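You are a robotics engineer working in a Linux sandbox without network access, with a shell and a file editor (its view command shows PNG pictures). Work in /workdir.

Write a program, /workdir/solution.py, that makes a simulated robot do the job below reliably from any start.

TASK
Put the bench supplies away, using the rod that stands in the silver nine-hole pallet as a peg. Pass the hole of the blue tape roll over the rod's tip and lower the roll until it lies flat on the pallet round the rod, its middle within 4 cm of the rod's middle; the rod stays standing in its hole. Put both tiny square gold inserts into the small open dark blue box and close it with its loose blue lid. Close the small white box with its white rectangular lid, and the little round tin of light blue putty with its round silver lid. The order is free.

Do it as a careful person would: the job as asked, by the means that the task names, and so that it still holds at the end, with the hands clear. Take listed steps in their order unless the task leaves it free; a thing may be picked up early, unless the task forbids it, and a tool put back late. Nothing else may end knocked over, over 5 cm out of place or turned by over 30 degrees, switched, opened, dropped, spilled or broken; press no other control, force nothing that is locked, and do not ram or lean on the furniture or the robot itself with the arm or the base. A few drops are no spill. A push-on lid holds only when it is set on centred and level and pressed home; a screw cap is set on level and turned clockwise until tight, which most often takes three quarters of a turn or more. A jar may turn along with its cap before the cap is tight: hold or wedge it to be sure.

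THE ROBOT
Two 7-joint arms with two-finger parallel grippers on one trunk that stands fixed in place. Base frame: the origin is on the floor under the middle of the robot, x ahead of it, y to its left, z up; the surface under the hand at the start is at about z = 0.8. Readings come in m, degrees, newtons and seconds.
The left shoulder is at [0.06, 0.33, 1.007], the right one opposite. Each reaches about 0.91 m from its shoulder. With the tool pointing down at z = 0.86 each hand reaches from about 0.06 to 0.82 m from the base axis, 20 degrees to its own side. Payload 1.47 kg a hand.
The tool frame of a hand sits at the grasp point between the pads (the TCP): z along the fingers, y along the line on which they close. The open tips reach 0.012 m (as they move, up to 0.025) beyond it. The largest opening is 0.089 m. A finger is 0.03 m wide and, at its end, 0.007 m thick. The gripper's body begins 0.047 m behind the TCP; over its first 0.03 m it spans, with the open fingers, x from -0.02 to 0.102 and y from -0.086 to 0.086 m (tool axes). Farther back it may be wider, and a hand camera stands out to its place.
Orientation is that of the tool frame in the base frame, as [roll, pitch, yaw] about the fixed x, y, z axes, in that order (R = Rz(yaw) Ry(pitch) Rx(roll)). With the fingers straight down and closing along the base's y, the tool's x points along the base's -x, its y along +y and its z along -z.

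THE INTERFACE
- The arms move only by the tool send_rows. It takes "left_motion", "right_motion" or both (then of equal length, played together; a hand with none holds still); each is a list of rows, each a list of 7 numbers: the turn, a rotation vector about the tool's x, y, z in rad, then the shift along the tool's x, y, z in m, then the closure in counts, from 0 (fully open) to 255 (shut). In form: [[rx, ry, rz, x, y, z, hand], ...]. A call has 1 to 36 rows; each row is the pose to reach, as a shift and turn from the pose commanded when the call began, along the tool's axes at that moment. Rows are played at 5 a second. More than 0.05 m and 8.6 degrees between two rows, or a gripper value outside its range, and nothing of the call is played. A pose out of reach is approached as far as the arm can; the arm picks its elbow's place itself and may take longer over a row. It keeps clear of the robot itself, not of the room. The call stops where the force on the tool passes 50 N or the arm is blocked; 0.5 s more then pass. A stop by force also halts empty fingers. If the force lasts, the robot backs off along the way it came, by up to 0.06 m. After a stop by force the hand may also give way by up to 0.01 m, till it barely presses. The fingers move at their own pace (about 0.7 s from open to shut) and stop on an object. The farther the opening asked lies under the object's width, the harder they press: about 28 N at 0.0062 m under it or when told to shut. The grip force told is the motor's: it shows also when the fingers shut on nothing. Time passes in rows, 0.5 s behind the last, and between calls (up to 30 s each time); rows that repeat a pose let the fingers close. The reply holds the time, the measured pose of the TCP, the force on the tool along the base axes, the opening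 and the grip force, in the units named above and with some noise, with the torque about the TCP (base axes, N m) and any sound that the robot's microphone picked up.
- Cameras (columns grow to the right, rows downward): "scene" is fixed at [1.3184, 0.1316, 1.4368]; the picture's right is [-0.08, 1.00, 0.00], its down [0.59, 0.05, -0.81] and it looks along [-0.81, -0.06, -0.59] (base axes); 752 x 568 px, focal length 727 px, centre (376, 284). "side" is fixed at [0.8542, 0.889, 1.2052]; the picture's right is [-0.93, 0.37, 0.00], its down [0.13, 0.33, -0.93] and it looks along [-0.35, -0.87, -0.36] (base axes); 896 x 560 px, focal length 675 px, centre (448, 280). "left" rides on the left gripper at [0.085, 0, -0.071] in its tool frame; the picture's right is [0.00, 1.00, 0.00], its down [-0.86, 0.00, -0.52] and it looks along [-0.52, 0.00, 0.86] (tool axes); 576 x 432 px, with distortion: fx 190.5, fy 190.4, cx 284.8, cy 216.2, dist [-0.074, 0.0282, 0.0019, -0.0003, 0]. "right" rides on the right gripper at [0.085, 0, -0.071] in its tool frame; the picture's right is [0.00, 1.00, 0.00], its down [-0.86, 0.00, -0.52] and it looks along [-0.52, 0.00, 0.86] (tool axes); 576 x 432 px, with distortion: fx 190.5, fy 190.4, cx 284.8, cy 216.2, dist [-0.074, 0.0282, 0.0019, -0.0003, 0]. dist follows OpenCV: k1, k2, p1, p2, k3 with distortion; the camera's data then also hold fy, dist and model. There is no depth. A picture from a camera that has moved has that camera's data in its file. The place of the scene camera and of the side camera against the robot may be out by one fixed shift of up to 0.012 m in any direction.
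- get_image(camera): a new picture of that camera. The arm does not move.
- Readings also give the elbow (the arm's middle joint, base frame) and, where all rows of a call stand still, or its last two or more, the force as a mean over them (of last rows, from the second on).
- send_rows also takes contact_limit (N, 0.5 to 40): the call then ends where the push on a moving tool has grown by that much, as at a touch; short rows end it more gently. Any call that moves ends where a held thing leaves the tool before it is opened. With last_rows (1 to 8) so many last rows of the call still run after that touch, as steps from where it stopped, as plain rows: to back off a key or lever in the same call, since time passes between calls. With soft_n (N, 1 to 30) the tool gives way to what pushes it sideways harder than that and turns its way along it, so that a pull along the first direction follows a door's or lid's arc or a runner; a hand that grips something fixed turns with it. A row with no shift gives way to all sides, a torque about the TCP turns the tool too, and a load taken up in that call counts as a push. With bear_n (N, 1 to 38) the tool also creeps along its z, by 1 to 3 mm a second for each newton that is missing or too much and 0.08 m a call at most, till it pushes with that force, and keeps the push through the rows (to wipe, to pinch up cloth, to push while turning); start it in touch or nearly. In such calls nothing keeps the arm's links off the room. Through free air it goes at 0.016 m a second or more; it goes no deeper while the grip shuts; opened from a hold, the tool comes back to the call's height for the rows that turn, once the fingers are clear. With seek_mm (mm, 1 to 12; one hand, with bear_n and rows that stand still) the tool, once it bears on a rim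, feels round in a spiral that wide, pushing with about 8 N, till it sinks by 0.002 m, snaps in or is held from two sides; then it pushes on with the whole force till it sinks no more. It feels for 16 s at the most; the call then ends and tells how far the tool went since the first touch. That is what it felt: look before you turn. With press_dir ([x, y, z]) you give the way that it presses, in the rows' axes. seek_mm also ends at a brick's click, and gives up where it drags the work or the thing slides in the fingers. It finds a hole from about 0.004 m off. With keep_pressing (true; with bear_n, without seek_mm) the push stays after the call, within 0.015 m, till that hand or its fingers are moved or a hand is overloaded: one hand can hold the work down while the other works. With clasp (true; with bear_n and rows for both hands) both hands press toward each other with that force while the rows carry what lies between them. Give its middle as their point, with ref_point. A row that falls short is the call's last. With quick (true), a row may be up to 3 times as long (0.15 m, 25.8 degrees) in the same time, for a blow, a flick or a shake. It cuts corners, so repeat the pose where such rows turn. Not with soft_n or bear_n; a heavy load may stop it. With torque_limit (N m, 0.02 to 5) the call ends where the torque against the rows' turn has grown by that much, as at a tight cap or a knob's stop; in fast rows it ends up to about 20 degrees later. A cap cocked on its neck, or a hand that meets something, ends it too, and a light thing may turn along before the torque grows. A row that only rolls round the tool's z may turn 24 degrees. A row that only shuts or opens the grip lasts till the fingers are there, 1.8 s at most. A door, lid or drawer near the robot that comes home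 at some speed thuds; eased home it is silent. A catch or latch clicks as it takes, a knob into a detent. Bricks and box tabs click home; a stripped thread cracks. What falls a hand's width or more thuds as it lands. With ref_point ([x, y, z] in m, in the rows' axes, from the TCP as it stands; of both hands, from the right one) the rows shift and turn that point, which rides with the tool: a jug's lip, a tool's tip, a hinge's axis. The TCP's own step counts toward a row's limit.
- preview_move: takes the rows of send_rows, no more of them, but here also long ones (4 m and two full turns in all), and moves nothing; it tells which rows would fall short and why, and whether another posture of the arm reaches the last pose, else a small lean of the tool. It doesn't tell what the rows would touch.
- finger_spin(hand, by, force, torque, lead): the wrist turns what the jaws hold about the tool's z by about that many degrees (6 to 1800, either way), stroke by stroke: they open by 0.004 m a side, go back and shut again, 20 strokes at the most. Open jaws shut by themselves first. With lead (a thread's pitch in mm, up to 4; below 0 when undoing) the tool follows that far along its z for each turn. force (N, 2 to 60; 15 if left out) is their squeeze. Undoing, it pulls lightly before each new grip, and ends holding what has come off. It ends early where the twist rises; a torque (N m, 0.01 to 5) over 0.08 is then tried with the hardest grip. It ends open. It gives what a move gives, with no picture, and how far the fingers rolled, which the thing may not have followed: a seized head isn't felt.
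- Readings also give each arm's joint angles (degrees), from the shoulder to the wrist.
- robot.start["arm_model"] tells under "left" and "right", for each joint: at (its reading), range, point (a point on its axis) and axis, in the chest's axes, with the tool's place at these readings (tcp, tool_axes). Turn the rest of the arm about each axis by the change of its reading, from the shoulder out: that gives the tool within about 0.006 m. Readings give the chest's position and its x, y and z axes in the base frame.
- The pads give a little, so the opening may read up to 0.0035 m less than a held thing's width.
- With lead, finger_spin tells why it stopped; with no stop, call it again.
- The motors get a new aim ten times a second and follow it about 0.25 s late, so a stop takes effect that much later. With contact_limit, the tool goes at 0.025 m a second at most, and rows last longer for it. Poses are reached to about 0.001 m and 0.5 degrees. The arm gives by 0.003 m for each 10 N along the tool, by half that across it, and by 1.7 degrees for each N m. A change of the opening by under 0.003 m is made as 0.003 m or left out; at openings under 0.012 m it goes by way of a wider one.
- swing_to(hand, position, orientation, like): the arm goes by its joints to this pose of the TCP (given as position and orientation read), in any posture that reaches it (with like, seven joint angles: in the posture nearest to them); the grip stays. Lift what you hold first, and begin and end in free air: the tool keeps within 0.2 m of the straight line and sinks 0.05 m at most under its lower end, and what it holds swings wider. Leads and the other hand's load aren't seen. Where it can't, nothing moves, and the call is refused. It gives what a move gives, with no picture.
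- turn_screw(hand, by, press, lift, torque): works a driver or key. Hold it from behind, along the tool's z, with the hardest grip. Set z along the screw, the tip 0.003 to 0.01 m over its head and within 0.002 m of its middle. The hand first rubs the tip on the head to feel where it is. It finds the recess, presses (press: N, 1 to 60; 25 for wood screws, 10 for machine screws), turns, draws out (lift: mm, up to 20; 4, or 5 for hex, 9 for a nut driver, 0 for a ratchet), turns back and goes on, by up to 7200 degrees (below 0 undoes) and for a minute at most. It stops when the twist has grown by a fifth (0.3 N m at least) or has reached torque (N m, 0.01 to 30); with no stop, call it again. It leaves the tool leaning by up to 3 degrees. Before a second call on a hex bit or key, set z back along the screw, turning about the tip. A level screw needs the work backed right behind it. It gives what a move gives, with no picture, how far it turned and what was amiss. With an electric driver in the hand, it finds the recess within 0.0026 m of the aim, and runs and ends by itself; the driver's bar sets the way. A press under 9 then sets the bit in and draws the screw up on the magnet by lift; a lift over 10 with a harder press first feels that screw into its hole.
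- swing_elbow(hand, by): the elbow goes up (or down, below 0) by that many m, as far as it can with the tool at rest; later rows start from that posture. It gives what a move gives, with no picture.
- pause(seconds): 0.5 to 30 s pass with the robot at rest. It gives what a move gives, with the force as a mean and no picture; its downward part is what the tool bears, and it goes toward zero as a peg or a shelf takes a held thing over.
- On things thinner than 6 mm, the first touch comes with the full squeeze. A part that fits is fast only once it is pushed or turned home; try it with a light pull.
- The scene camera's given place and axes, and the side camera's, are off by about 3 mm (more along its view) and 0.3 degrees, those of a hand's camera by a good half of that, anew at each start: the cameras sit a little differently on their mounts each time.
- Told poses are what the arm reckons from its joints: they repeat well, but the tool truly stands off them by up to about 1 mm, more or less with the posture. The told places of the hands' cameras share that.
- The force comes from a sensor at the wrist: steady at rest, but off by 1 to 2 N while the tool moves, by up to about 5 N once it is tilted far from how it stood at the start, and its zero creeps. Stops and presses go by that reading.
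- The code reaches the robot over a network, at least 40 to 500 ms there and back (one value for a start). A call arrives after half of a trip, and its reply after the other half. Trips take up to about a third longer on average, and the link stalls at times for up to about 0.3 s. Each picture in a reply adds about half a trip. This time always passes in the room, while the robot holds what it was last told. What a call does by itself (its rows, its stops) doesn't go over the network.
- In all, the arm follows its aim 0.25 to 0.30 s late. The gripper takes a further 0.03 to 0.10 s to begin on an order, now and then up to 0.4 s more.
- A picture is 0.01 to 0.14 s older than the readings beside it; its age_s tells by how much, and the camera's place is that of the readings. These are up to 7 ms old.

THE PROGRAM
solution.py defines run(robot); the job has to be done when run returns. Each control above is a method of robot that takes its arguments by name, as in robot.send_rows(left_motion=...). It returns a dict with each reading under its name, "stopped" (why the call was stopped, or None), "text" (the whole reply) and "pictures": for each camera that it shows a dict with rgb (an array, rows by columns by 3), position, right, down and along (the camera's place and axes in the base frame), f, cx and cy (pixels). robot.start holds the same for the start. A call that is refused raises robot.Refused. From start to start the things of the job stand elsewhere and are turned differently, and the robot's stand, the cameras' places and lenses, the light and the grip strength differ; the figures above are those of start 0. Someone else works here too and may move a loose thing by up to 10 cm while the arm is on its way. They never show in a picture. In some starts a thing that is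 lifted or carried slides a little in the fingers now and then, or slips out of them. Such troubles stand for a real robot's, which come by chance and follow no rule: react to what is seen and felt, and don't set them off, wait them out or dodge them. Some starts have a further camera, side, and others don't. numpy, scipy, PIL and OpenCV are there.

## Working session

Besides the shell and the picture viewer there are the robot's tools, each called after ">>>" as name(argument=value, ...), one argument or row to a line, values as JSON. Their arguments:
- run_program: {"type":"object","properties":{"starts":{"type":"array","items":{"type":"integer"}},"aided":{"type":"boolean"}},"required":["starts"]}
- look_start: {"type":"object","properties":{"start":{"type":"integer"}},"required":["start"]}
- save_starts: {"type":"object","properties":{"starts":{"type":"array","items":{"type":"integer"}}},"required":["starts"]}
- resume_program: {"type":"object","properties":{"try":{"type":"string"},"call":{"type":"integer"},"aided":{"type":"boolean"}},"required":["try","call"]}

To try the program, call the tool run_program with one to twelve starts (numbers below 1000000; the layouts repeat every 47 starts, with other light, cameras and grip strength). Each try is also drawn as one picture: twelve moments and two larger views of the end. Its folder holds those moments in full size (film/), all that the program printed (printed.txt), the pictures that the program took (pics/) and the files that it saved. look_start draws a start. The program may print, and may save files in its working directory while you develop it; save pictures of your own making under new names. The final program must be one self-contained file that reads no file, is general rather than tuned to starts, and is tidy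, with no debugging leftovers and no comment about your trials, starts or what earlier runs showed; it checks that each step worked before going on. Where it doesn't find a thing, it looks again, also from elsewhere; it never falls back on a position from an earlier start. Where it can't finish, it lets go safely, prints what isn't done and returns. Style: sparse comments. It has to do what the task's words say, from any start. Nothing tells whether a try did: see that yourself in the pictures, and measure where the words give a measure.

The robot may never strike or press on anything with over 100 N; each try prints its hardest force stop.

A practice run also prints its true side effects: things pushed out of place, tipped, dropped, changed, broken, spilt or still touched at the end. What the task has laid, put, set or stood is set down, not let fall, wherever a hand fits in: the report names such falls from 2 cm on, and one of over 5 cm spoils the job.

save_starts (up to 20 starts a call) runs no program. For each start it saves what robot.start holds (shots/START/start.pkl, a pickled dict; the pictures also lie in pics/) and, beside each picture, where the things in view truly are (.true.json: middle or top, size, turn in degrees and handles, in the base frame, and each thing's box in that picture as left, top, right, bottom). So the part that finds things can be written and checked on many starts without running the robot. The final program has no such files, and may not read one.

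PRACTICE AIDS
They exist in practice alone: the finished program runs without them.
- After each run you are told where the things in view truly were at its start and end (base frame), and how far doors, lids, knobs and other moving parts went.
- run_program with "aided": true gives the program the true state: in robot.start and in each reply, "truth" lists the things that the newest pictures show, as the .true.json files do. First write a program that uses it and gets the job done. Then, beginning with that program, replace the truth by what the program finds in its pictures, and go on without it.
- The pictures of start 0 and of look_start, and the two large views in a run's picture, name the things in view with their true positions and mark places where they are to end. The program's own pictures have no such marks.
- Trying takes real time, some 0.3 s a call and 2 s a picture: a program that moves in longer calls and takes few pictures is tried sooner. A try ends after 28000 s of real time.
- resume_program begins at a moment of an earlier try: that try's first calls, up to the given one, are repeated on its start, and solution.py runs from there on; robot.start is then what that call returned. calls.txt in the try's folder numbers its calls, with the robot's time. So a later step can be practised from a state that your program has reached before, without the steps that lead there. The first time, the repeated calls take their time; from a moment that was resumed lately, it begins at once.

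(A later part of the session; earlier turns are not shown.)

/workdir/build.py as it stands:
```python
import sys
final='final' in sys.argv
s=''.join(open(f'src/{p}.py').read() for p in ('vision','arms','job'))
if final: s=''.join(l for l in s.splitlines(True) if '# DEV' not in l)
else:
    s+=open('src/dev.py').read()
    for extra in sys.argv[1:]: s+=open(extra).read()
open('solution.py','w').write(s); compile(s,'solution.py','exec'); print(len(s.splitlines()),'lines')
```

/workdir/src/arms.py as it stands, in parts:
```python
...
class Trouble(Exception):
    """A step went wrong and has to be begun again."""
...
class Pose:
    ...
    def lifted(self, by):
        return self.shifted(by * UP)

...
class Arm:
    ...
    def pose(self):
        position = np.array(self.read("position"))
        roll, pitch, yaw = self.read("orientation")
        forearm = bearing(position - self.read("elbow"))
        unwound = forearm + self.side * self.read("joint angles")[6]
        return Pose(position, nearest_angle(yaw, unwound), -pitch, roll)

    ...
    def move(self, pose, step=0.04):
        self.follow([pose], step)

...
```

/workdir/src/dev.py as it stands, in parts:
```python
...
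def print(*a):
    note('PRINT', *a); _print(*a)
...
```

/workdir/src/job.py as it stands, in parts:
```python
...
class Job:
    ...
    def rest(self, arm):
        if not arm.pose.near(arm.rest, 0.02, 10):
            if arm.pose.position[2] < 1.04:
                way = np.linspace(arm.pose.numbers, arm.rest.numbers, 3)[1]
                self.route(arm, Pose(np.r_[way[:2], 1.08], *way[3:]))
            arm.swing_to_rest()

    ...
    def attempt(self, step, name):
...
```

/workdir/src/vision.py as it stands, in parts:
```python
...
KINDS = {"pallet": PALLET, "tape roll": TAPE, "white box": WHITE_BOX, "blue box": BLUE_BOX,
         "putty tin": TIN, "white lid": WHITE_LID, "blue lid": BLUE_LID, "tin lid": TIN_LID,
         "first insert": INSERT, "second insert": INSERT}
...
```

>>> run_program(
  starts=[44,78,102,120],
  aided=true,
)

```text
start 44: the program ran to its end; ended at 324 s after 192 calls; force stops 0; side effects: none; picture: runs/034_start44/film.png
truly, at the start (base frame, m): masking tape middle [0.754, -0.165, 0.812], turned 134.0 degrees; aluminium rod pallet middle [0.48, -0.207, 0.833], turned -29.0 degrees; square carbide insert middle [0.499, 0.139, 0.802], turned -109.0 degrees; insert box middle [0.681, 0.242, 0.823], turned 19.0 degrees; square carbide insert middle [0.605, 0.207, 0.802], turned -60.0 degrees; label box middle [0.511, 0.061, 0.822], turned -74.0 degrees; putty tin middle [0.51, -0.002, 0.806], turned -20.0 degrees; carbide rod blank middle [0.427, -0.225, 0.894], turned -29.0 degrees; insert box lid middle [0.42, 0.298, 0.806], turned -180.0 degrees; label box lid middle [0.42, 0.168, 0.806], turned -180.0 degrees; putty tin lid middle [0.42, 0.038, 0.803], turned 180.0 degrees; ruby tipped master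 pin middle [0.43, -0.38, 0.852], turned -180.0 degrees; master pin stand middle [0.43, -0.38, 0.82], turned -180.0 degrees; felt oiling block middle [0.44, 0.5, 0.812], turned -165.0 degrees
truly, at the end (base frame, m): masking tape middle [0.429, -0.206, 0.877], turned 75.0 degrees; aluminium rod pallet middle [0.48, -0.207, 0.833], turned -30.0 degrees; square carbide insert middle [0.676, 0.247, 0.804], turned -72.0 degrees; insert box middle [0.685, 0.243, 0.823], turned 21.0 degrees; square carbide insert middle [0.683, 0.234, 0.804], turned -66.0 degrees; label box middle [0.514, 0.063, 0.822], turned -73.0 degrees; putty tin middle [0.512, -0.004, 0.806], turned -19.0 degrees; carbide rod blank middle [0.427, -0.225, 0.894], turned -30.0 degrees; ruby tipped master pin middle [0.43, -0.38, 0.852], turned -180.0 degrees; machine hatch door middle [0.44, -0.545, 1.366], slid to 0.0 (shut 0.0, open 0.37); master pin stand middle [0.43, -0.38, 0.82], turned -180.0 degrees; felt oiling block middle [0.44, 0.5, 0.812], turned -165.0 degrees; measuring spindle middle [0.4, -0.72, 1.124], turned to 0.0 degrees (shut 0.0, open 360.0); insert box lid middle [0.685, 0.243, 0.843], turned -159.0 degrees; label box lid middle [0.514, 0.063, 0.84], turned 107.0 degrees
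truly, parts that move: machine hatch door slides from 0 (shut) to 370 (open) mm: 0 at the start, 0 to 0 on the way, 0 at the end; measuring spindle turns from 0 (shut) to 360 (open) degrees: 0 at the start, 0 to 0 on the way, 0 at the end; spare key turns from 0 (shut) to 360 (open) degrees: 0 at the start, 0 to 0 on the way, 0 at the end
All is put away.

start 78: the program ran to its end; ended at 382 s after 246 calls; force stops 0; side effects: none; picture: runs/034_start78/film.png
truly, at the start (base frame, m): masking tape middle [0.652, -0.087, 0.812], turned -134.0 degrees; aluminium rod pallet middle [0.405, -0.186, 0.833], turned 33.0 degrees; square carbide insert middle [0.633, 0.33, 0.802], turned -18.0 degrees; insert box middle [0.551, 0.227, 0.823], turned 59.0 degrees; square carbide insert middle [0.52, 0.126, 0.802], turned 145.0 degrees; label box middle [0.546, 0.055, 0.822], turned 122.0 degrees; putty tin middle [0.563, 0.138, 0.806], turned -113.0 degrees; machine hatch door middle [0.39, -0.596, 1.366], slid to 0.0 (shut 0.0, open 0.37); insert box lid middle [0.37, 0.252, 0.806], turned 180.0 degrees; chuck jaw middle [0.35, -0.757, 1.145], slid to -0.0 (shut 0.0, open 0.003); label box lid middle [0.37, 0.122, 0.806], turned 180.0 degrees; measuring spindle middle [0.35, -0.77, 1.124], turned to 0.0 degrees (shut 0.0, open 360.0); ruby tipped master pin middle [0.38, -0.43, 0.852], turned 180.0 degrees; felt oiling block middle [0.39, 0.45, 0.812], turned -165.0 degrees; master pin stand middle [0.38, -0.43, 0.82], turned 180.0 degrees; carbide rod blank middle [0.397, -0.241, 0.894], turned 33.0 degrees
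truly, at the end (base frame, m): masking tape middle [0.391, -0.227, 0.877], turned 168.0 degrees; aluminium rod pallet middle [0.405, -0.186, 0.833], turned 33.0 degrees; square carbide insert middle [0.56, 0.229, 0.808], turned -30.0 degrees; insert box middle [0.552, 0.226, 0.823], turned 59.0 degrees; square carbide insert middle [0.551, 0.225, 0.804], turned -171.0 degrees; label box middle [0.542, 0.053, 0.822], turned 122.0 degrees; putty tin middle [0.566, 0.138, 0.806], turned -108.0 degrees; carbide rod blank middle [0.397, -0.241, 0.894], turned 33.0 degrees; ruby tipped master pin middle [0.38, -0.43, 0.852], turned 180.0 degrees; master pin stand middle [0.38, -0.43, 0.82], turned 180.0 degrees; insert box lid middle [0.552, 0.226, 0.843], turned -121.0 degrees; machine hatch door middle [0.39, -0.596, 1.366], slid to 0.0 (shut 0.0, open 0.37); felt oiling block middle [0.39, 0.45, 0.812], turned -165.0 degrees; putty tin lid middle [0.566, 0.138, 0.81], turned -96.0 degrees; bench brush middle [0.617, 0.547, 0.822], turned -160.0 degrees; rubber stamp middle [0.4, 0.6, 0.839], turned -100.0 degrees
truly, parts that move: machine hatch door slides from 0 (shut) to 370 (open) mm: 0 at the start, 0 to 0 on the way, 0 at the end; chuck jaw slides from 0 (shut) to 3 (open) mm: -0 at the start, -0 to -0 on the way, -0 at the end; measuring spindle turns from 0 (shut) to 360 (open) degrees: 0 at the start, 0 to 0 on the way, 0 at the end; demagnetiser lid turns from 0 (shut) to 105 (open) degrees: -0 at the start, -0 to -0 on the way, -0 at the end; station power selector turns from 0 (shut) to 60 (open) degrees: 60 at the start, 60 to 60 on the way, 60 at the end; ink pad lid turns from 0 (shut) to 180 (open) degrees: 180 at the start, 180 to 180 on the way, 180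 at the end
All is put away.

start 102: the program ran to its end; ended at 347 s after 190 calls; force stops 0; side effects: none; picture: runs/034_start102/film.png
truly, at the start (base frame, m): masking tape middle [0.695, -0.222, 0.812], turned -67.0 degrees; aluminium rod pallet middle [0.427, -0.203, 0.833], turned -1.0 degrees; square carbide insert middle [0.72, 0.267, 0.802], turned -47.0 degrees; insert box middle [0.462, 0.319, 0.823], turned 170.0 degrees; square carbide insert middle [0.636, 0.205, 0.802], turned -24.0 degrees; label box middle [0.651, 0.128, 0.822], turned 131.0 degrees; putty tin middle [0.48, 0.188, 0.806], turned 8.0 degrees; machine hatch door middle [0.44, -0.596, 1.366], slid to 0.0 (shut 0.0, open 0.37); measuring spindle middle [0.4, -0.77, 1.124], turned to 0.0 degrees (shut 0.0, open 360.0); insert box lid middle [0.42, 0.218, 0.806], turned 180.0 degrees; ruby tipped master pin middle [0.43, -0.43, 0.852], turned 180.0 degrees; label box lid middle [0.42, 0.088, 0.806], turned 180.0 degrees; carbide rod blank middle [0.389, -0.244, 0.894], turned -1.0 degrees; master pin stand middle [0.43, -0.43, 0.82], turned 180.0 degrees; felt oiling block middle [0.44, 0.45, 0.812], turned -165.0 degrees; putty tin lid middle [0.42, -0.042, 0.803], turned 180.0 degrees
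truly, at the end (base frame, m): masking tape middle [0.382, -0.228, 0.877], turned -148.0 degrees; aluminium rod pallet middle [0.427, -0.203, 0.833], turned -1.0 degrees; square carbide insert middle [0.468, 0.318, 0.804], turned 170.0 degrees; insert box middle [0.461, 0.319, 0.823], turned 171.0 degrees; square carbide insert middle [0.458, 0.319, 0.808], turned -17.0 degrees; label box middle [0.652, 0.127, 0.822], turned 131.0 degrees; putty tin middle [0.482, 0.189, 0.806], turned 10.0 degrees; carbide rod blank middle [0.389, -0.244, 0.894], turned -1.0 degrees; insert box lid middle [0.461, 0.319, 0.843], turned 171.0 degrees; ruby tipped master pin middle [0.43, -0.43, 0.852], turned 180.0 degrees; master pin stand middle [0.43, -0.43, 0.82], turned 180.0 degrees; machine hatch door middle [0.44, -0.596, 1.366], slid to 0.0 (shut 0.0, open 0.37); felt oiling block middle [0.44, 0.45, 0.812], turned -165.0 degrees; putty tin lid middle [0.482, 0.189, 0.81], turned -157.0 degrees; rubber stamp middle [0.45, 0.6, 0.839], turned -100.0 degrees; label box lid middle [0.652, 0.127, 0.84], turned 131.0 degrees
truly, parts that move: machine hatch door slides from 0 (shut) to 370 (open) mm: 0 at the start, 0 to 0 on the way, 0 at the end; measuring spindle turns from 0 (shut) to 360 (open) degrees: 0 at the start, 0 to 0 on the way, 0 at the end
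second insert: the second insert is not between the fingers
All is put away.

start 120: the program ran to its end; ended at 393 s after 210 calls; force stops 0; side effects: none; picture: runs/034_start120/film.png
truly, at the start (base frame, m): masking tape middle [0.683, -0.227, 0.812], turned -56.0 degrees; aluminium rod pallet middle [0.401, -0.32, 0.833], turned -136.0 degrees; square carbide insert middle [0.633, 0.276, 0.802], turned 2.0 degrees; insert box middle [0.506, 0.245, 0.823], turned -164.0 degrees; square carbide insert middle [0.514, 0.075, 0.802], turned 83.0 degrees; label box middle [0.567, -0.041, 0.822], turned 178.0 degrees; putty tin middle [0.356, -0.089, 0.806], turned 167.0 degrees; ruby tipped master pin middle [0.38, -0.48, 0.852], turned 180.0 degrees; insert box lid middle [0.37, 0.225, 0.806], turned 180.0 degrees; master pin stand middle [0.38, -0.48, 0.82], turned 180.0 degrees; felt oiling block middle [0.39, 0.4, 0.812], turned -165.0 degrees; label box lid middle [0.37, 0.095, 0.806], turned 180.0 degrees; chuck jaw middle [0.35, -0.807, 1.145], slid to -0.0 (shut 0.0, open 0.003); carbide rod blank middle [0.398, -0.264, 0.894], turned -136.0 degrees; measuring spindle middle [0.35, -0.82, 1.124], turned to 0.0 degrees (shut 0.0, open 360.0); machine hatch door middle [0.39, -0.646, 1.366], slid to 0.0 (shut 0.0, open 0.37)
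truly, at the end (base frame, m): masking tape middle [0.41, -0.278, 0.877], turned 61.0 degrees; aluminium rod pallet middle [0.401, -0.32, 0.833], turned -136.0 degrees; square carbide insert middle [0.498, 0.241, 0.809], turned 24.0 degrees; insert box middle [0.504, 0.242, 0.823], turned -163.0 degrees; square carbide insert middle [0.504, 0.241, 0.804], turned 108.0 degrees; label box middle [0.564, -0.045, 0.822], turned 178.0 degrees; putty tin middle [0.357, -0.089, 0.806], turned 167.0 degrees; carbide rod blank middle [0.398, -0.264, 0.894], turned -136.0 degrees; insert box lid middle [0.504, 0.242, 0.843], turned -163.0 degrees; ruby tipped master pin middle [0.38, -0.48, 0.852], turned 180.0 degrees; felt oiling block middle [0.39, 0.4, 0.812], turned -165.0 degrees; master pin stand middle [0.38, -0.48, 0.82], turned 180.0 degrees; machine hatch door middle [0.39, -0.646, 1.366], slid to 0.0 (shut 0.0, open 0.37); putty tin lid middle [0.357, -0.089, 0.81], turned -179.0 degrees; label box lid middle [0.564, -0.045, 0.84], turned 178.0 degrees
truly, parts that move: chuck jaw slides from 0 (shut) to 3 (open) mm: -0 at the start, -0 to -0 on the way, -0 at the end; measuring spindle turns from 0 (shut) to 360 (open) degrees: 0 at the start, 0 to 0 on the way, 0 at the end; machine hatch door slides from 0 (shut) to 370 (open) mm: 0 at the start, 0 to 0 on the way, 0 at the end; station power selector turns from 0 (shut) to 60 (open) degrees: 60 at the start, 60 to 60 on the way, 60 at the end
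All is put away.
```

```bash
cd /workdir && cp src/*.py src_v2/; python3 sq.py 034 | cut -c1-260; python3 elb2.py 034 6 | tail -6; grep -h "elbow in\|survey\| rod " runs/034_*/notes.txt | cut -c1-210; grep -B4 "not between" runs/034_start102/notes.txt | cut -c1-150
```

```text
start102 s <white> s <tin> <first> 110: second insert is not between fingers 114:moved second insert .0703 <second> s <blue> <tape> end 190 347.2s elbow -.3959
start120 s <white> s <tin> <first> <second> s s <blue> <tape> end 210 393.3s elbow -.3460
start44 s <white> <tin> <first> <second> <blue> <tape> end 192 323.9s elbow -.3889
start78 s <white> s <tin> <first> 161:MISSING at first second in <second> <blue> <tape> end 246 382.1s elbow -.3781
034_start102 185 y -0.396 rad 0.37 az 17 z 1.00 lean 0 tw -0 st 0.38 [ 44. -24. -24.]
034_start44 182 y -0.389 rad 0.36 az 31 z 0.99 lean 19 tw -49 st 0.35 [ 51. -21. -20.]
034_start78 241 y -0.378 rad 0.37 az 16 z 1.00 lean -0 tw -0 st 0.38 [ 34. -22. -16.]
034_start78 231 y -0.374 rad 0.36 az 36 z 0.99 lean 24 tw -58 st 0.35 [ 42. -21.  -8.]
034_start44 184 y -0.367 rad 0.35 az 26 z 0.99 lean 14 tw -35 st 0.35 [ 30. -23.  -5.]
034_start44 172 y -0.365 rad 0.39 az 36 z 1.00 lean 24 tw -62 st 0.38 [ 53. -16. -18.]
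 41  75.6 survey pallet 0.80 6mm; tape roll 1.00 1mm; white box 0.98 1mm; blue box 0.90 0mm; putty tin 1.00 0mm; white lid 1.00 1mm; blue lid 1.00 1mm; tin lid 0.91 1mm; first insert 1.00 0mm; second insert 1.0
166 299.6 rod pallet 0.87 5mm; tape roll 1.00 1mm; white lid 1.00 1mm; tin lid 0.93 1mm; blue lid 1.00 0mm; rod 0.00 2mm MISSING
187 342.0 elbow in [-.0380 -.0659 .2882] [44.0 -23.6 -23.5 131.9 -9.8 70.1 9.0]
 41  68.2 survey pallet 0.81 3mm; tape roll 0.98 2mm; white box 0.97 2mm; blue box 0.82 1mm; putty tin 1.00 3mm; white lid 1.00 1mm; blue lid 1.00 1mm; tin lid 0.92 2mm; first insert 1.00 2mm; second insert 1.0
187 347.1 rod pallet 0.80 2mm; tape roll 0.98 2mm; white lid 0.89 2mm; tin lid 0.71 3mm; blue lid 1.00 1mm; rod 0.00 4mm MISSING
 40  64.5 survey pallet 0.73 6mm; tape roll 1.00 0mm; white box 0.98 1mm; blue box 1.00 1mm; putty tin 1.00 0mm; white lid 1.00 1mm; blue lid 1.00 2mm; tin lid 0.94 1mm; first insert 1.00 1mm; second insert 1.0
154 265.2 rod pallet 0.82 4mm; tape roll 1.00 0mm; white lid 0.87 1mm; tin lid 0.98 2mm; blue lid 1.00 1mm; rod 0.00 1mm MISSING
182 311.5 elbow in [-.0237 -.0588 .2910] [51.2 -21.4 -20.1 136.8 -28.3 56.2 73.0]
184 314.2 elbow in [-.0547 -.0369 .2901] [30.2 -22.9 -4.6 138.9 -12.8 54.1 46.1]
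 41  64.3 survey pallet 0.80 7mm; tape roll 0.98 1mm; white box 1.00 1mm; blue box 0.97 1mm; putty tin 1.00 1mm; white lid 1.00 1mm; blue lid 1.00 2mm; tin lid 0.88 2mm; first insert 1.00 1mm; second insert 1.0
185 287.7 survey pallet 0.71 9mm; tape roll 1.00 1mm; blue box 0.84 1mm; blue lid 1.00 1mm; white lid 1.00 0mm; tin lid 0.82 2mm; rod 0.00 4mm MISSING
214 335.0 rod pallet 0.81 7mm; tape roll 1.00 1mm; white lid 1.00 0mm; tin lid 0.82 2mm; blue lid 0.95 1mm; rod 0.00 2mm MISSING
231 359.5 elbow in [-.0372 -.0439 .2922] [42.3 -21.2 -8.2 137.2 -29.9 58.6 84.4]
243 378.1 elbow in [-.0451 -.0481 .2901] [34.4 -22.2 -16.0 131.9 -6.3 69.7 5.8]
103 198.4 gold .2225
103 198.4 DONE first insert
106 204.1 grasp second insert left [.6386 .2032 .8286 -24.7 16.0] .0127 [-.0099 -.0000 .0244]
110 210.0    close .0000 [.0000 .0000 .0000] False
110 210.0 PRINT second insert: the second insert is not between the fingers
```

```bash
cd /workdir && grep -n "DONE blue" runs/034_start44/notes.txt; cat > exp/retape.py <<'E'

def _run(robot):
    job = Job(robot)
    job.put_away |= set(KINDS) - {"pallet", "tape roll"}
    view, count = job.view_from_above, [0]
    def faulty(arm, *a, **k):
        if "tape roll" in job.carried and count[0] == 0:
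            count[0] += 1
            del job.things["tape roll"]
            raise Trouble("injected")
        return view(arm, *a, **k)
    job.view_from_above = faulty
    job.arms[1].move(job.arms[1].pose.lifted(0.08))
    for _ in range(4):
        if "tape roll" not in job.put_away:
            job.attempt(job.put_tape_on, "tape roll")
    for arm in job.arms: job.rest(arm)
    print("tape roll" in job.put_away)
E
python3 build.py exp/retape.py
```

```text
47:146 252.8 DONE blue lid
1772 lines
```

>>> resume_program(
  try="034_start44",
  call=146,
  aided=true,
)

```text
start 44: the program ran to its end; ended at 486 s after 137 calls; force stops 0; side effects: none; picture: runs/035_start44/film.png
truly, at the start (base frame, m): masking tape middle [0.754, -0.165, 0.812], turned 134.0 degrees; aluminium rod pallet middle [0.48, -0.207, 0.833], turned -29.0 degrees; square carbide insert middle [0.499, 0.139, 0.802], turned -109.0 degrees; insert box middle [0.681, 0.242, 0.823], turned 19.0 degrees; square carbide insert middle [0.605, 0.207, 0.802], turned -60.0 degrees; label box middle [0.511, 0.061, 0.822], turned -74.0 degrees; putty tin middle [0.51, -0.002, 0.806], turned -20.0 degrees; carbide rod blank middle [0.427, -0.225, 0.894], turned -29.0 degrees; insert box lid middle [0.42, 0.298, 0.806], turned -180.0 degrees; label box lid middle [0.42, 0.168, 0.806], turned -180.0 degrees; putty tin lid middle [0.42, 0.038, 0.803], turned 180.0 degrees; ruby tipped master pin middle [0.43, -0.38, 0.852], turned -180.0 degrees; master pin stand middle [0.43, -0.38, 0.82], turned -180.0 degrees; felt oiling block middle [0.44, 0.5, 0.812], turned -165.0 degrees
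truly, at the end (base frame, m): masking tape middle [0.429, -0.206, 0.877], turned 75.0 degrees; aluminium rod pallet middle [0.48, -0.207, 0.833], turned -30.0 degrees; square carbide insert middle [0.676, 0.247, 0.804], turned -72.0 degrees; insert box middle [0.685, 0.243, 0.823], turned 21.0 degrees; square carbide insert middle [0.683, 0.234, 0.804], turned -66.0 degrees; label box middle [0.514, 0.063, 0.822], turned -73.0 degrees; putty tin middle [0.512, -0.004, 0.806], turned -19.0 degrees; carbide rod blank middle [0.427, -0.225, 0.894], turned -30.0 degrees; ruby tipped master pin middle [0.43, -0.38, 0.852], turned -180.0 degrees; machine hatch door middle [0.44, -0.545, 1.366], slid to 0.0 (shut 0.0, open 0.37); master pin stand middle [0.43, -0.38, 0.82], turned -180.0 degrees; measuring spindle middle [0.4, -0.72, 1.124], turned to 0.0 degrees (shut 0.0, open 360.0); insert box lid middle [0.685, 0.243, 0.843], turned -159.0 degrees; label box lid middle [0.514, 0.063, 0.84], turned 107.0 degrees; rubber stamp middle [0.45, 0.65, 0.839], turned -100.0 degrees
truly, parts that move: machine hatch door slides from 0 (shut) to 370 (open) mm: 0 at the start, 0 to 0 on the way, 0 at the end; measuring spindle turns from 0 (shut) to 360 (open) degrees: 0 at the start, 0 to 0 on the way, 0 at the end; spare key turns from 0 (shut) to 360 (open) degrees: 0 at the start, 0 to 0 on the way, 0 at the end; station power selector turns from 0 (shut) to 60 (open) degrees: 60 at the start, 60 to 60 on the way, 60 at the end
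tape roll: injected
True
```

```bash
cd /workdir && d=$(ls -d runs/* | tail -1); echo $d; cut -c1-150 $d/notes.txt | tail -14
```

```text
runs/035_start44
 55 345.5    touch .0002
 57 348.4    gap .0212 mount [-.0008 .0007 .0013 -.0025 -.0041 .0003]
 60 353.8 place pallet [.4526 -.1668 .8988 -40.0 24.1] held [-.0021 .0461 .0224] .8077
 60 353.8    err load [.0002 -.0012 .0004] box [.0051 .0016 -.0005] tilt 0 .3816
 63 363.0 tape .0001 pallet .7763
 65 365.8 PRINT tape roll: injected
 67 368.4 elbow in [-.0168 -.0369 .2950] [46.9 -17.3 -14.9 134.9 -30.2 57.5 84.9]
 71 373.5 elbow in [-.0728 -.0409 .2858] [25.0 -26.5 -6.9 126.1 -11.0 71.1 41.5]
106 427.9 MISSING at first tape roll
132 473.4 refound tape roll [.4288 -.2062 .8771] 1 .9904
132 473.4 survey pallet 0.66 7mm; tape roll 0.97 3mm; rod 0.00 4mm MISSING
135 482.8 DONE tape roll
137 485.8 PRINT True
137 485.8 end cpu 20.6 elbow -.3710
```

```bash
cd /workdir && python3 build.py
```

```text
1754 lines
```

>>> run_program(
  starts=[79,80,83,84,85,89,91,92,93],
  aided=true,
)

```text
start 79: the program ran to its end; ended at 316 s after 190 calls; force stops 0; side effects: none; picture: runs/036_start79/film.png
truly, at the start (base frame, m): masking tape middle [0.741, -0.125, 0.812], turned 170.0 degrees; aluminium rod pallet middle [0.744, -0.311, 0.833], turned -90.0 degrees; square carbide insert middle [0.781, 0.226, 0.802], turned 95.0 degrees; insert box middle [0.642, 0.375, 0.823], turned -109.0 degrees; square carbide insert middle [0.651, 0.028, 0.802], turned 144.0 degrees; label box middle [0.63, 0.073, 0.822], turned -105.0 degrees; putty tin middle [0.528, 0.036, 0.806], turned 118.0 degrees; insert box lid middle [0.47, 0.193, 0.806], turned 180.0 degrees; putty tin lid middle [0.47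, -0.067, 0.803], turned 180.0 degrees; label box lid middle [0.47, 0.063, 0.806], turned 180.0 degrees; felt oiling block middle [0.49, 0.5, 0.812], turned -165.0 degrees; ruby tipped master pin middle [0.48, -0.38, 0.852], turned 180.0 degrees; master pin stand middle [0.48, -0.38, 0.82], turned 180.0 degrees; carbide rod blank middle [0.702, -0.273, 0.894], turned -90.0 degrees
truly, at the end (base frame, m): masking tape middle [0.695, -0.291, 0.877], turned 134.0 degrees; aluminium rod pallet middle [0.744, -0.311, 0.833], turned -90.0 degrees; square carbide insert middle [0.636, 0.37, 0.809], turned 89.0 degrees; insert box middle [0.641, 0.374, 0.823], turned -110.0 degrees; square carbide insert middle [0.641, 0.372, 0.804], turned -96.0 degrees; label box middle [0.634, 0.078, 0.822], turned -105.0 degrees; putty tin middle [0.53, 0.038, 0.806], turned 115.0 degrees; ruby tipped master pin middle [0.48, -0.38, 0.852], turned 180.0 degrees; machine hatch door middle [0.49, -0.546, 1.366], slid to 0.0 (shut 0.0, open 0.37); master pin stand middle [0.48, -0.38, 0.82], turned 180.0 degrees; insert box lid middle [0.641, 0.374, 0.843], turned -110.0 degrees; felt oiling block middle [0.49, 0.5, 0.812], turned -165.0 degrees; chuck jaw middle [0.45, -0.707, 1.145], slid to -0.0 (shut 0.0, open 0.003); carbide rod blank middle [0.702, -0.273, 0.894], turned -90.0 degrees; measuring spindle middle [0.45, -0.72, 1.124], turned to 0.0 degrees (shut 0.0, open 360.0); label box lid middle [0.634, 0.078, 0.84], turned 75.0 degrees
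truly, parts that move: machine hatch door slides from 0 (shut) to 370 (open) mm: 0 at the start, 0 to 0 on the way, 0 at the end; chuck jaw slides from 0 (shut) to 3 (open) mm: -0 at the start, -0 to -0 on the way, -0 at the end; measuring spindle turns from 0 (shut) to 360 (open) degrees: 0 at the start, 0 to 0 on the way, 0 at the end; spare key turns from 0 (shut) to 360 (open) degrees: 0 at the start, 0 to 0 on the way, 0 at the end; measure start button slides from 0 (shut) to 3 (open) mm: -0 at the start, -0 to -0 on the way, -0 at the end; log-in key turns from 0 (shut) to 90 (open) degrees: 90 at the start, 90 to 90 on the way, 90 at the end
All is put away.

start 80: the program ran to its end; ended at 345 s after 193 calls; force stops 0; side effects: none; picture: runs/036_start80/film.png
truly, at the start (base frame, m): masking tape middle [0.603, 0.049, 0.812], turned 43.0 degrees; aluminium rod pallet middle [0.488, -0.266, 0.833], turned 39.0 degrees; square carbide insert middle [0.8, 0.229, 0.802], turned 31.0 degrees; insert box middle [0.652, 0.233, 0.823], turned 168.0 degrees; square carbide insert middle [0.747, 0.237, 0.802], turned -97.0 degrees; label box middle [0.583, 0.171, 0.822], turned 55.0 degrees; putty tin middle [0.566, -0.082, 0.806], turned 89.0 degrees; insert box lid middle [0.42, 0.165, 0.806], turned -180.0 degrees; felt oiling block middle [0.44, 0.4, 0.812], turned -165.0 degrees; putty tin lid middle [0.42, -0.095, 0.803], turned 180.0 degrees; label box lid middle [0.42, 0.035, 0.806], turned -180.0 degrees; carbide rod blank middle [0.486, -0.322, 0.894], turned 39.0 degrees; rubber stamp middle [0.45, 0.55, 0.839], turned -100.0 degrees; bench brush middle [0.667, 0.497, 0.822], turned -160.0 degrees
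truly, at the end (base frame, m): masking tape middle [0.478, -0.309, 0.877], turned -15.0 degrees; aluminium rod pallet middle [0.488, -0.266, 0.833], turned 39.0 degrees; square carbide insert middle [0.655, 0.235, 0.804], turned -15.0 degrees; insert box middle [0.653, 0.233, 0.823], turned 169.0 degrees; square carbide insert middle [0.656, 0.233, 0.809], turned -99.0 degrees; label box middle [0.585, 0.171, 0.822], turned 55.0 degrees; putty tin middle [0.567, -0.081, 0.806], turned 89.0 degrees; carbide rod blank middle [0.486, -0.322, 0.894], turned 39.0 degrees; ruby tipped master pin middle [0.43, -0.48, 0.852], turned -180.0 degrees; felt oiling block middle [0.44, 0.4, 0.812], turned -165.0 degrees; master pin stand middle [0.43, -0.48, 0.82], turned -180.0 degrees; label box lid middle [0.585, 0.171, 0.84], turned -125.0 degrees; rubber stamp middle [0.45, 0.55, 0.839], turned -100.0 degrees; insert box lid middle [0.653, 0.233, 0.843], turned 169.0 degrees; machine hatch door middle [0.44, -0.645, 1.366], slid to 0.0 (shut 0.0, open 0.37); bench brush middle [0.667, 0.497, 0.822], turned -160.0 degrees
truly, parts that move: machine hatch door slides from 0 (shut) to 370 (open) mm: 0 at the start, 0 to 0 on the way, 0 at the end; demagnetiser lid turns from 0 (shut) to 105 (open) degrees: -0 at the start, -0 to -0 on the way, -0 at the end
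All is put away.

start 83: the program ran to its end; ended at 419 s after 224 calls; force stops 0; side effects: none; picture: runs/036_start83/film.png
truly, at the start (base frame, m): masking tape middle [0.742, -0.021, 0.812], turned -149.0 degrees; aluminium rod pallet middle [0.729, -0.25, 0.833], turned -139.0 degrees; square carbide insert middle [0.718, 0.094, 0.802], turned -126.0 degrees; insert box middle [0.495, 0.365, 0.823], turned -4.0 degrees; square carbide insert middle [0.571, 0.048, 0.802], turned 105.0 degrees; label box middle [0.785, 0.134, 0.822], turned 76.0 degrees; putty tin middle [0.62, 0.008, 0.806], turned 19.0 degrees; putty tin lid middle [0.502, -0.03, 0.803], turned -180.0 degrees; insert box lid middle [0.502, 0.23, 0.806], turned -180.0 degrees; ruby tipped master pin middle [0.48, -0.38, 0.852], turned -180.0 degrees; carbide rod blank middle [0.73, -0.194, 0.894], turned -139.0 degrees; master pin stand middle [0.48, -0.38, 0.82], turned -180.0 degrees; label box lid middle [0.502, 0.1, 0.806], turned -180.0 degrees; felt oiling block middle [0.49, 0.5, 0.812], turned -165.0 degrees
truly, at the end (base frame, m): masking tape middle [0.713, -0.199, 0.877], turned -145.0 degrees; aluminium rod pallet middle [0.729, -0.25, 0.833], turned -140.0 degrees; square carbide insert middle [0.502, 0.362, 0.808], turned -95.0 degrees; insert box middle [0.491, 0.365, 0.823], turned -5.0 degrees; square carbide insert middle [0.486, 0.366, 0.804], turned 85.0 degrees; label box middle [0.786, 0.133, 0.822], turned 76.0 degrees; putty tin middle [0.622, 0.007, 0.806], turned 19.0 degrees; ruby tipped master pin middle [0.48, -0.38, 0.852], turned -180.0 degrees; insert box lid middle [0.491, 0.365, 0.843], turned 175.0 degrees; machine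 hatch door middle [0.49, -0.545, 1.366], slid to 0.0 (shut 0.0, open 0.37); master pin stand middle [0.48, -0.38, 0.82], turned -180.0 degrees; felt oiling block middle [0.49, 0.5, 0.812], turned -165.0 degrees; chuck jaw middle [0.45, -0.707, 1.145], slid to -0.0 (shut 0.0, open 0.003); measuring spindle middle [0.45, -0.72, 1.124], turned to 0.0 degrees (shut 0.0, open 360.0); carbide rod blank middle [0.73, -0.194, 0.894], turned -140.0 degrees
truly, parts that move: machine hatch door slides from 0 (shut) to 370 (open) mm: 0 at the start, 0 to 0 on the way, 0 at the end; chuck jaw slides from 0 (shut) to 3 (open) mm: -0 at the start, -0 to -0 on the way, -0 at the end; measuring spindle turns from 0 (shut) to 360 (open) degrees: 0 at the start, 0 to 0 on the way, 0 at the end; spare key turns from 0 (shut) to 360 (open) degrees: 0 at the start, 0 to 0 on the way, 0 at the end; log-in key turns from 0 (shut) to 90 (open) degrees: 90 at the start, 90 to 90 on the way, 90 at the end
blue lid: it slipped from the fingers
All is put away.

start 84: the program ran to its end; ended at 333 s after 202 calls; force stops 0; side effects: none; picture: runs/036_start84/film.png
truly, at the start (base frame, m): masking tape middle [0.646, 0.042, 0.812], turned -84.0 degrees; aluminium rod pallet middle [0.524, -0.252, 0.833], turned -75.0 degrees; square carbide insert middle [0.719, 0.221, 0.802], turned 133.0 degrees; insert box middle [0.614, 0.297, 0.823], turned -83.0 degrees; square carbide insert middle [0.779, -0.031, 0.802], turned 169.0 degrees; label box middle [0.551, 0.063, 0.822], turned 12.0 degrees; putty tin middle [0.385, -0.247, 0.806], turned 116.0 degrees; carbide rod blank middle [0.474, -0.227, 0.894], turned -75.0 degrees; putty tin lid middle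 [0.451, -0.08, 0.803], turned 180.0 degrees; insert box lid middle [0.451, 0.18, 0.806], turned 180.0 degrees; label box lid middle [0.451, 0.05, 0.806], turned 180.0 degrees; felt oiling block middle [0.44, 0.45, 0.812], turned -165.0 degrees; ruby tipped master pin middle [0.43, -0.43, 0.852], turned 180.0 degrees; master pin stand middle [0.43, -0.43, 0.82], turned 180.0 degrees
truly, at the end (base frame, m): masking tape middle [0.47, -0.245, 0.877], turned -24.0 degrees; aluminium rod pallet middle [0.524, -0.252, 0.833], turned -75.0 degrees; square carbide insert middle [0.605, 0.296, 0.804], turned 6.0 degrees; insert box middle [0.611, 0.296, 0.823], turned -83.0 degrees; square carbide insert middle [0.619, 0.3, 0.804], turned -87.0 degrees; label box middle [0.551, 0.065, 0.822], turned 13.0 degrees; putty tin middle [0.386, -0.246, 0.806], turned 112.0 degrees; carbide rod blank middle [0.474, -0.227, 0.894], turned -75.0 degrees; ruby tipped master pin middle [0.43, -0.43, 0.852], turned 180.0 degrees; master pin stand middle [0.43, -0.43, 0.82], turned 180.0 degrees; putty tin lid middle [0.386, -0.246, 0.81], turned 177.0 degrees; machine hatch door middle [0.44, -0.596, 1.366], slid to 0.0 (shut 0.0, open 0.37); felt oiling block middle [0.44, 0.45, 0.812], turned -165.0 degrees; insert box lid middle [0.611, 0.296, 0.843], turned -83.0 degrees; rubber stamp middle [0.45, 0.6, 0.839], turned -100.0 degrees; label box lid middle [0.551, 0.065, 0.84], turned -167.0 degrees
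truly, parts that move: machine hatch door slides from 0 (shut) to 370 (open) mm: 0 at the start, 0 to 0 on the way, 0 at the end; measuring spindle turns from 0 (shut) to 360 (open) degrees: 0 at the start, 0 to 0 on the way, 0 at the end; demagnetiser lid turns from 0 (shut) to 105 (open) degrees: -0 at the start, -0 to -0 on the way, -0 at the end; reset button slides from 0 (shut) to 4 (open) mm: -0 at the start, -0 to -0 on the way, -0 at the end
All is put away.

start 85: the program ran to its end; ended at 408 s after 249 calls; force stops 0; side effects: none; picture: runs/036_start85/film.png
truly, at the start (base frame, m): masking tape middle [0.788, -0.25, 0.812], turned 78.0 degrees; aluminium rod pallet middle [0.457, -0.328, 0.833], turned 66.0 degrees; square carbide insert middle [0.688, 0.003, 0.802], turned -105.0 degrees; insert box middle [0.677, 0.267, 0.823], turned 100.0 degrees; square carbide insert middle [0.493, 0.216, 0.802], turned 4.0 degrees; label box middle [0.579, -0.017, 0.822], turned 108.0 degrees; putty tin middle [0.671, -0.237, 0.806], turned 107.0 degrees; ruby tipped master pin middle [0.43, -0.48, 0.852], turned 180.0 degrees; master pin stand middle [0.43, -0.48, 0.82], turned 180.0 degrees; carbide rod blank middle [0.481, -0.379, 0.894], turned 66.0 degrees; chuck jaw middle [0.4, -0.807, 1.145], slid to -0.0 (shut 0.0, open 0.003); measuring spindle middle [0.4, -0.82, 1.124], turned to 0.0 degrees (shut 0.0, open 360.0); insert box lid middle [0.42, 0.172, 0.806], turned 180.0 degrees; label box lid middle [0.42, 0.042, 0.806], turned 180.0 degrees; machine hatch door middle [0.44, -0.646, 1.366], slid to 0.0 (shut 0.0, open 0.37); felt oiling block middle [0.44, 0.4, 0.812], turned -165.0 degrees
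truly, at the end (base frame, m): masking tape middle [0.479, -0.368, 0.877], turned 37.0 degrees; aluminium rod pallet middle [0.457, -0.328, 0.833], turned 66.0 degrees; square carbide insert middle [0.685, 0.267, 0.804], turned -110.0 degrees; insert box middle [0.679, 0.267, 0.823], turned 99.0 degrees; square carbide insert middle [0.672, 0.262, 0.808], turned 88.0 degrees; label box middle [0.579, -0.018, 0.822], turned 108.0 degrees; putty tin middle [0.672, -0.236, 0.806], turned 106.0 degrees; carbide rod blank middle [0.481, -0.379, 0.894], turned 66.0 degrees; ruby tipped master pin middle [0.43, -0.48, 0.852], turned 180.0 degrees; felt oiling block middle [0.44, 0.4, 0.812], turned -165.0 degrees; master pin stand middle [0.43, -0.48, 0.82], turned 180.0 degrees; rubber stamp middle [0.45, 0.55, 0.839], turned -100.0 degrees; machine hatch door middle [0.44, -0.646, 1.366], slid to 0.0 (shut 0.0, open 0.37); insert box lid middle [0.679, 0.267, 0.843], turned -81.0 degrees; bench brush middle [0.667, 0.497, 0.822], turned -160.0 degrees; putty tin lid middle [0.672, -0.236, 0.81], turned 135.0 degrees
truly, parts that move: chuck jaw slides from 0 (shut) to 3 (open) mm: -0 at the start, -0 to -0 on the way, -0 at the end; measuring spindle turns from 0 (shut) to 360 (open) degrees: 0 at the start, 0 to 0 on the way, 0 at the end; machine hatch door slides from 0 (shut) to 370 (open) mm: 0 at the start, 0 to 0 on the way, 0 at the end; station power selector turns from 0 (shut) to 60 (open) degrees: 60 at the start, 60 to 60 on the way, 60 at the end
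second insert: it slipped from the fingers
tape roll: it slipped from the fingers
All is put away.

start 89: the program ran to its end; ended at 579 s after 338 calls; force stops 0; side effects: none; picture: runs/036_start89/film.png
truly, at the start (base frame, m): masking tape middle [0.61, -0.113, 0.812], turned 76.0 degrees; aluminium rod pallet middle [0.558, -0.381, 0.833], turned -38.0 degrees; square carbide insert middle [0.404, 0.029, 0.802], turned -64.0 degrees; insert box middle [0.474, -0.039, 0.823], turned 36.0 degrees; square carbide insert middle [0.709, 0.172, 0.802], turned 102.0 degrees; label box middle [0.387, 0.179, 0.822], turned 121.0 degrees; putty tin middle [0.344, -0.33, 0.806], turned -164.0 degrees; carbide rod blank middle [0.503, -0.391, 0.894], turned -38.0 degrees; putty tin lid middle [0.37, -0.161, 0.803], turned 180.0 degrees; label box lid middle [0.37, -0.031, 0.806], turned 180.0 degrees; ruby tipped master pin middle [0.38, -0.48, 0.852], turned 180.0 degrees; insert box lid middle [0.37, 0.099, 0.806], turned 180.0 degrees; master pin stand middle [0.38, -0.48, 0.82], turned 180.0 degrees; felt oiling block middle [0.39, 0.4, 0.812], turned -165.0 degrees
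truly, at the end (base frame, m): masking tape middle [0.507, -0.373, 0.877], turned -2.0 degrees; aluminium rod pallet middle [0.558, -0.381, 0.833], turned -38.0 degrees; square carbide insert middle [0.47, -0.038, 0.804], turned -55.0 degrees; insert box middle [0.471, -0.041, 0.823], turned 35.0 degrees; square carbide insert middle [0.461, -0.03, 0.807], turned 35.0 degrees; label box middle [0.387, 0.177, 0.822], turned 121.0 degrees; putty tin middle [0.346, -0.328, 0.806], turned -166.0 degrees; carbide rod blank middle [0.503, -0.391, 0.894], turned -38.0 degrees; ruby tipped master pin middle [0.38, -0.48, 0.852], turned 180.0 degrees; label box lid middle [0.387, 0.177, 0.84], turned 121.0 degrees; felt oiling block middle [0.39, 0.4, 0.812], turned -165.0 degrees; putty tin lid middle [0.346, -0.328, 0.81], turned 163.0 degrees; master pin stand middle [0.38, -0.48, 0.82], turned 180.0 degrees; machine hatch door middle [0.39, -0.646, 1.366], slid to 0.0 (shut 0.0, open 0.37); bench brush middle [0.617, 0.497, 0.822], turned -160.0 degrees; insert box lid middle [0.471, -0.041, 0.843], turned -145.0 degrees
truly, parts that move: machine hatch door slides from 0 (shut) to 370 (open) mm: 0 at the start, 0 to 0 on the way, 0 at the end; demagnetiser lid turns from 0 (shut) to 105 (open) degrees: -0 at the start, -0 to -0 on the way, -0 at the end; station power selector turns from 0 (shut) to 60 (open) degrees: 60 at the start, 60 to 60 on the way, 60 at the end; reset button slides from 0 (shut) to 4 (open) mm: -0 at the start, -0 to -0 on the way, -0 at the end; demag button slides from 0 (shut) to 4 (open) mm: -0 at the start, -0 to -0 on the way, -0 at the end; blow button slides from 0 (shut) to 4 (open) mm: -0 at the start, -0 to -0 on the way, -0 at the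 end; spare key turns from 0 (shut) to 360 (open) degrees: 0 at the start, 0 to 0 on the way, 0 at the end; log-in key turns from 0 (shut) to 90 (open) degrees: 90 at the start, 90 to 90 on the way, 90 at the end
first insert: the first insert is not between the fingers
second insert: the second insert is not in the box
second insert: the second insert is not to be seen
All is put away.

start 91: the program ran to its end; ended at 312 s after 183 calls; force stops 0; side effects: none; picture: runs/036_start91/film.png
truly, at the start (base frame, m): masking tape middle [0.754, -0.165, 0.812], turned 133.0 degrees; aluminium rod pallet middle [0.48, -0.207, 0.833], turned -30.0 degrees; square carbide insert middle [0.499, 0.139, 0.802], turned -109.0 degrees; insert box middle [0.681, 0.242, 0.823], turned 19.0 degrees; square carbide insert middle [0.605, 0.207, 0.802], turned -60.0 degrees; label box middle [0.511, 0.061, 0.822], turned -74.0 degrees; putty tin middle [0.51, -0.002, 0.806], turned -20.0 degrees; carbide rod blank middle [0.427, -0.225, 0.894], turned -30.0 degrees; putty tin lid middle [0.42, 0.038, 0.803], turned 180.0 degrees; label box lid middle [0.42, 0.168, 0.806], turned 180.0 degrees; insert box lid middle [0.42, 0.298, 0.806], turned 180.0 degrees; ruby tipped master pin middle [0.43, -0.38, 0.852], turned 180.0 degrees; master pin stand middle [0.43, -0.38, 0.82], turned 180.0 degrees
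truly, at the end (base frame, m): masking tape middle [0.429, -0.206, 0.877], turned 77.0 degrees; aluminium rod pallet middle [0.48, -0.207, 0.833], turned -30.0 degrees; square carbide insert middle [0.682, 0.242, 0.809], turned -68.0 degrees; insert box middle [0.682, 0.241, 0.823], turned 19.0 degrees; square carbide insert middle [0.684, 0.242, 0.804], turned -70.0 degrees; label box middle [0.507, 0.061, 0.822], turned -73.0 degrees; putty tin middle [0.509, 0.001, 0.806], turned -18.0 degrees; carbide rod blank middle [0.427, -0.225, 0.894], turned -30.0 degrees; ruby tipped master pin middle [0.43, -0.38, 0.852], turned 180.0 degrees; machine hatch door middle [0.44, -0.546, 1.366], slid to 0.0 (shut 0.0, open 0.37); master pin stand middle [0.43, -0.38, 0.82], turned 180.0 degrees; felt oiling block middle [0.44, 0.5, 0.812], turned -165.0 degrees; chuck jaw middle [0.4, -0.707, 1.145], slid to -0.0 (shut 0.0, open 0.003); measuring spindle middle [0.4, -0.72, 1.124], turned to 0.0 degrees (shut 0.0, open 360.0); insert box lid middle [0.682, 0.241, 0.843], turned -161.0 degrees; label box lid middle [0.507, 0.061, 0.84], turned 107.0 degrees
truly, parts that move: machine hatch door slides from 0 (shut) to 370 (open) mm: 0 at the start, 0 to 0 on the way, 0 at the end; chuck jaw slides from 0 (shut) to 3 (open) mm: -0 at the start, -0 to -0 on the way, -0 at the end; measuring spindle turns from 0 (shut) to 360 (open) degrees: 0 at the start, 0 to 0 on the way, 0 at the end; spare key turns from 0 (shut) to 360 (open) degrees: 0 at the start, 0 to 0 on the way, 0 at the end
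All is put away.

start 92: the program ran to its end; ended at 399 s after 248 calls; force stops 0; side effects: none; picture: runs/036_start92/film.png
truly, at the start (base frame, m): masking tape middle [0.731, 0.025, 0.812], turned 128.0 degrees; aluminium rod pallet middle [0.87, -0.215, 0.833], turned -18.0 degrees; square carbide insert middle [0.845, 0.197, 0.802], turned 108.0 degrees; insert box middle [0.634, 0.194, 0.823], turned 6.0 degrees; square carbide insert middle [0.693, 0.281, 0.802], turned 176.0 degrees; label box middle [0.502, -0.042, 0.822], turned 165.0 degrees; putty tin middle [0.459, -0.171, 0.806], turned 133.0 degrees; putty tin lid middle [0.47, 0.048, 0.803], turned 180.0 degrees; label box lid middle [0.47, 0.178, 0.806], turned 180.0 degrees; insert box lid middle [0.47, 0.308, 0.806], turned 180.0 degrees; felt oiling block middle [0.49, 0.4, 0.812], turned -165.0 degrees
truly, at the end (base frame, m): masking tape middle [0.82, -0.225, 0.877], turned 89.0 degrees; aluminium rod pallet middle [0.87, -0.215, 0.833], turned -18.0 degrees; square carbide insert middle [0.628, 0.193, 0.807], turned 96.0 degrees; insert box middle [0.634, 0.193, 0.823], turned 7.0 degrees; square carbide insert middle [0.641, 0.194, 0.804], turned -173.0 degrees; label box middle [0.503, -0.043, 0.822], turned 165.0 degrees; putty tin middle [0.464, -0.172, 0.806], turned 139.0 degrees; ruby tipped master pin middle [0.48, -0.48, 0.852], turned 180.0 degrees; felt oiling block middle [0.49, 0.4, 0.812], turned -165.0 degrees; master pin stand middle [0.48, -0.48, 0.82], turned 180.0 degrees; putty tin lid middle [0.464, -0.172, 0.81], turned 140.0 degrees; insert box lid middle [0.634, 0.193, 0.843], turned -173.0 degrees; rubber stamp middle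 [0.5, 0.55, 0.839], turned -100.0 degrees; machine hatch door middle [0.49, -0.646, 1.366], slid to 0.0 (shut 0.0, open 0.37); label box lid middle [0.503, -0.043, 0.84], turned 165.0 degrees; bench brush middle [0.717, 0.497, 0.822], turned -160.0 degrees
truly, parts that move: machine hatch door slides from 0 (shut) to 370 (open) mm: 0 at the start, 0 to 0 on the way, 0 at the end; station power selector turns from 0 (shut) to 60 (open) degrees: 60 at the start, 60 to 60 on the way, 60 at the end; demagnetiser lid turns from 0 (shut) to 105 (open) degrees: -0 at the start, -0 to -0 on the way, -0 at the end; ink pad lid turns from 0 (shut) to 180 (open) degrees: 180 at the start, 180 to 180 on the way, 180 at the end
All is put away.

start 93: the program ran to its end; ended at 354 s after 188 calls; force stops 0; side effects: none; picture: runs/036_start93/film.png
truly, at the start (base frame, m): masking tape middle [0.659, -0.006, 0.812], turned -84.0 degrees; aluminium rod pallet middle [0.479, -0.225, 0.833], turned -115.0 degrees; square carbide insert middle [0.524, 0.276, 0.802], turned -125.0 degrees; insert box middle [0.512, 0.07, 0.823], turned -81.0 degrees; square carbide insert middle [0.757, 0.192, 0.802], turned 46.0 degrees; label box middle [0.589, 0.211, 0.822], turned 141.0 degrees; putty tin middle [0.419, 0.02, 0.806], turned -113.0 degrees; carbide rod blank middle [0.457, -0.173, 0.894], turned -115.0 degrees; insert box lid middle [0.37, 0.261, 0.806], turned 180.0 degrees; putty tin lid middle [0.37, 0.001, 0.803], turned 180.0 degrees; label box lid middle [0.37, 0.131, 0.806], turned 180.0 degrees; ruby tipped master pin middle [0.38, -0.38, 0.852], turned 180.0 degrees; master pin stand middle [0.38, -0.38, 0.82], turned 180.0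 degrees; felt oiling block middle [0.39, 0.5, 0.812], turned -165.0 degrees
truly, at the end (base frame, m): masking tape middle [0.452, -0.187, 0.877], turned -65.0 degrees; aluminium rod pallet middle [0.479, -0.225, 0.833], turned -115.0 degrees; square carbide insert middle [0.506, 0.073, 0.804], turned -36.0 degrees; insert box middle [0.514, 0.075, 0.823], turned -77.0 degrees; square carbide insert middle [0.524, 0.072, 0.804], turned -75.0 degrees; label box middle [0.591, 0.211, 0.822], turned 141.0 degrees; putty tin middle [0.42, 0.022, 0.806], turned -121.0 degrees; carbide rod blank middle [0.457, -0.173, 0.894], turned -115.0 degrees; ruby tipped master pin middle [0.38, -0.38, 0.852], turned 180.0 degrees; machine hatch door middle [0.39, -0.546, 1.366], slid to 0.0 (shut 0.0, open 0.37); master pin stand middle [0.38, -0.38, 0.82], turned 180.0 degrees; label box lid middle [0.591, 0.211, 0.84], turned 141.0 degrees; felt oiling block middle [0.39, 0.5, 0.812], turned -165.0 degrees; chuck jaw middle [0.35, -0.707, 1.145], slid to -0.0 (shut 0.0, open 0.003); measuring spindle middle [0.35, -0.72, 1.124], turned to 0.0 degrees (shut 0.0, open 360.0); insert box lid middle [0.514, 0.075, 0.843], turned 103.0 degrees
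truly, parts that move: machine hatch door slides from 0 (shut) to 370 (open) mm: 0 at the start, 0 to 0 on the way, 0 at the end; chuck jaw slides from 0 (shut) to 3 (open) mm: -0 at the start, -0 to -0 on the way, -0 at the end; measuring spindle turns from 0 (shut) to 360 (open) degrees: 0 at the start, 0 to 0 on the way, 0 at the end; spare key turns from 0 (shut) to 360 (open) degrees: 0 at the start, 0 to 0 on the way, 0 at the end
All is put away.
```

```bash
cd /workdir && python3 sq.py 036 | cut -c1-260; python3 elb2.py 036 3 | tail -3
```

```text
start79 s <white> s <tin> refit <first> refit <second> s <blue> 162:unseen tape roll <tape> end 190 316.0s elbow -.3671
start80 <white> s <tin> refit <first> refit <second> <blue> <tape> end 193 345.2s elbow -.3681
start83 <white> s <tin> <first> <second> 137:slip 154:touch top blue lid 20 .000 s s <blue> 198:unseen tape roll refit <tape> end 224 418.9s elbow -.3569
start84 s <white> <tin> 90:moved first insert .0609 <first> <second> s <blue> <tape> end 202 333.3s elbow -.3832
start85 s <white> s <tin> <first> 121:slip <second> <blue> 197:slip <tape> end 249 407.7s elbow -.4021
start89 refit s <white> s <tin> 89: first insert is not between fingers 93:unseen first insert refit <first> 183:MISSING at first second in 197: second insert is not in box 210: second insert is not to be seen 252:MISSING at first second in <second> s 291:move
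start91 s <white> s <tin> refit <first> refit <second> <blue> <tape> end 183 312.1s elbow -.3881
start92 <white> s <tin> <first> refit refit 169:MISSING at first second in <second> refit s <blue> <tape> end 248 398.6s elbow -.3423
start93 <white> <tin> <first> <second> <blue> <tape> end 188 353.6s elbow -.3720
036_start85 244 y -0.402 rad 0.37 az 2 z 1.00 lean 0 tw 0 st 0.38 [ 38. -25. -31.]
036_start91 173 y -0.388 rad 0.36 az 31 z 0.99 lean 19 tw -49 st 0.35 [ 51. -21. -20.]
036_start85 233 y -0.384 rad 0.42 az 11 z 0.99 lean 24 tw -35 st 0.40 [ 67. -14. -56.]
```

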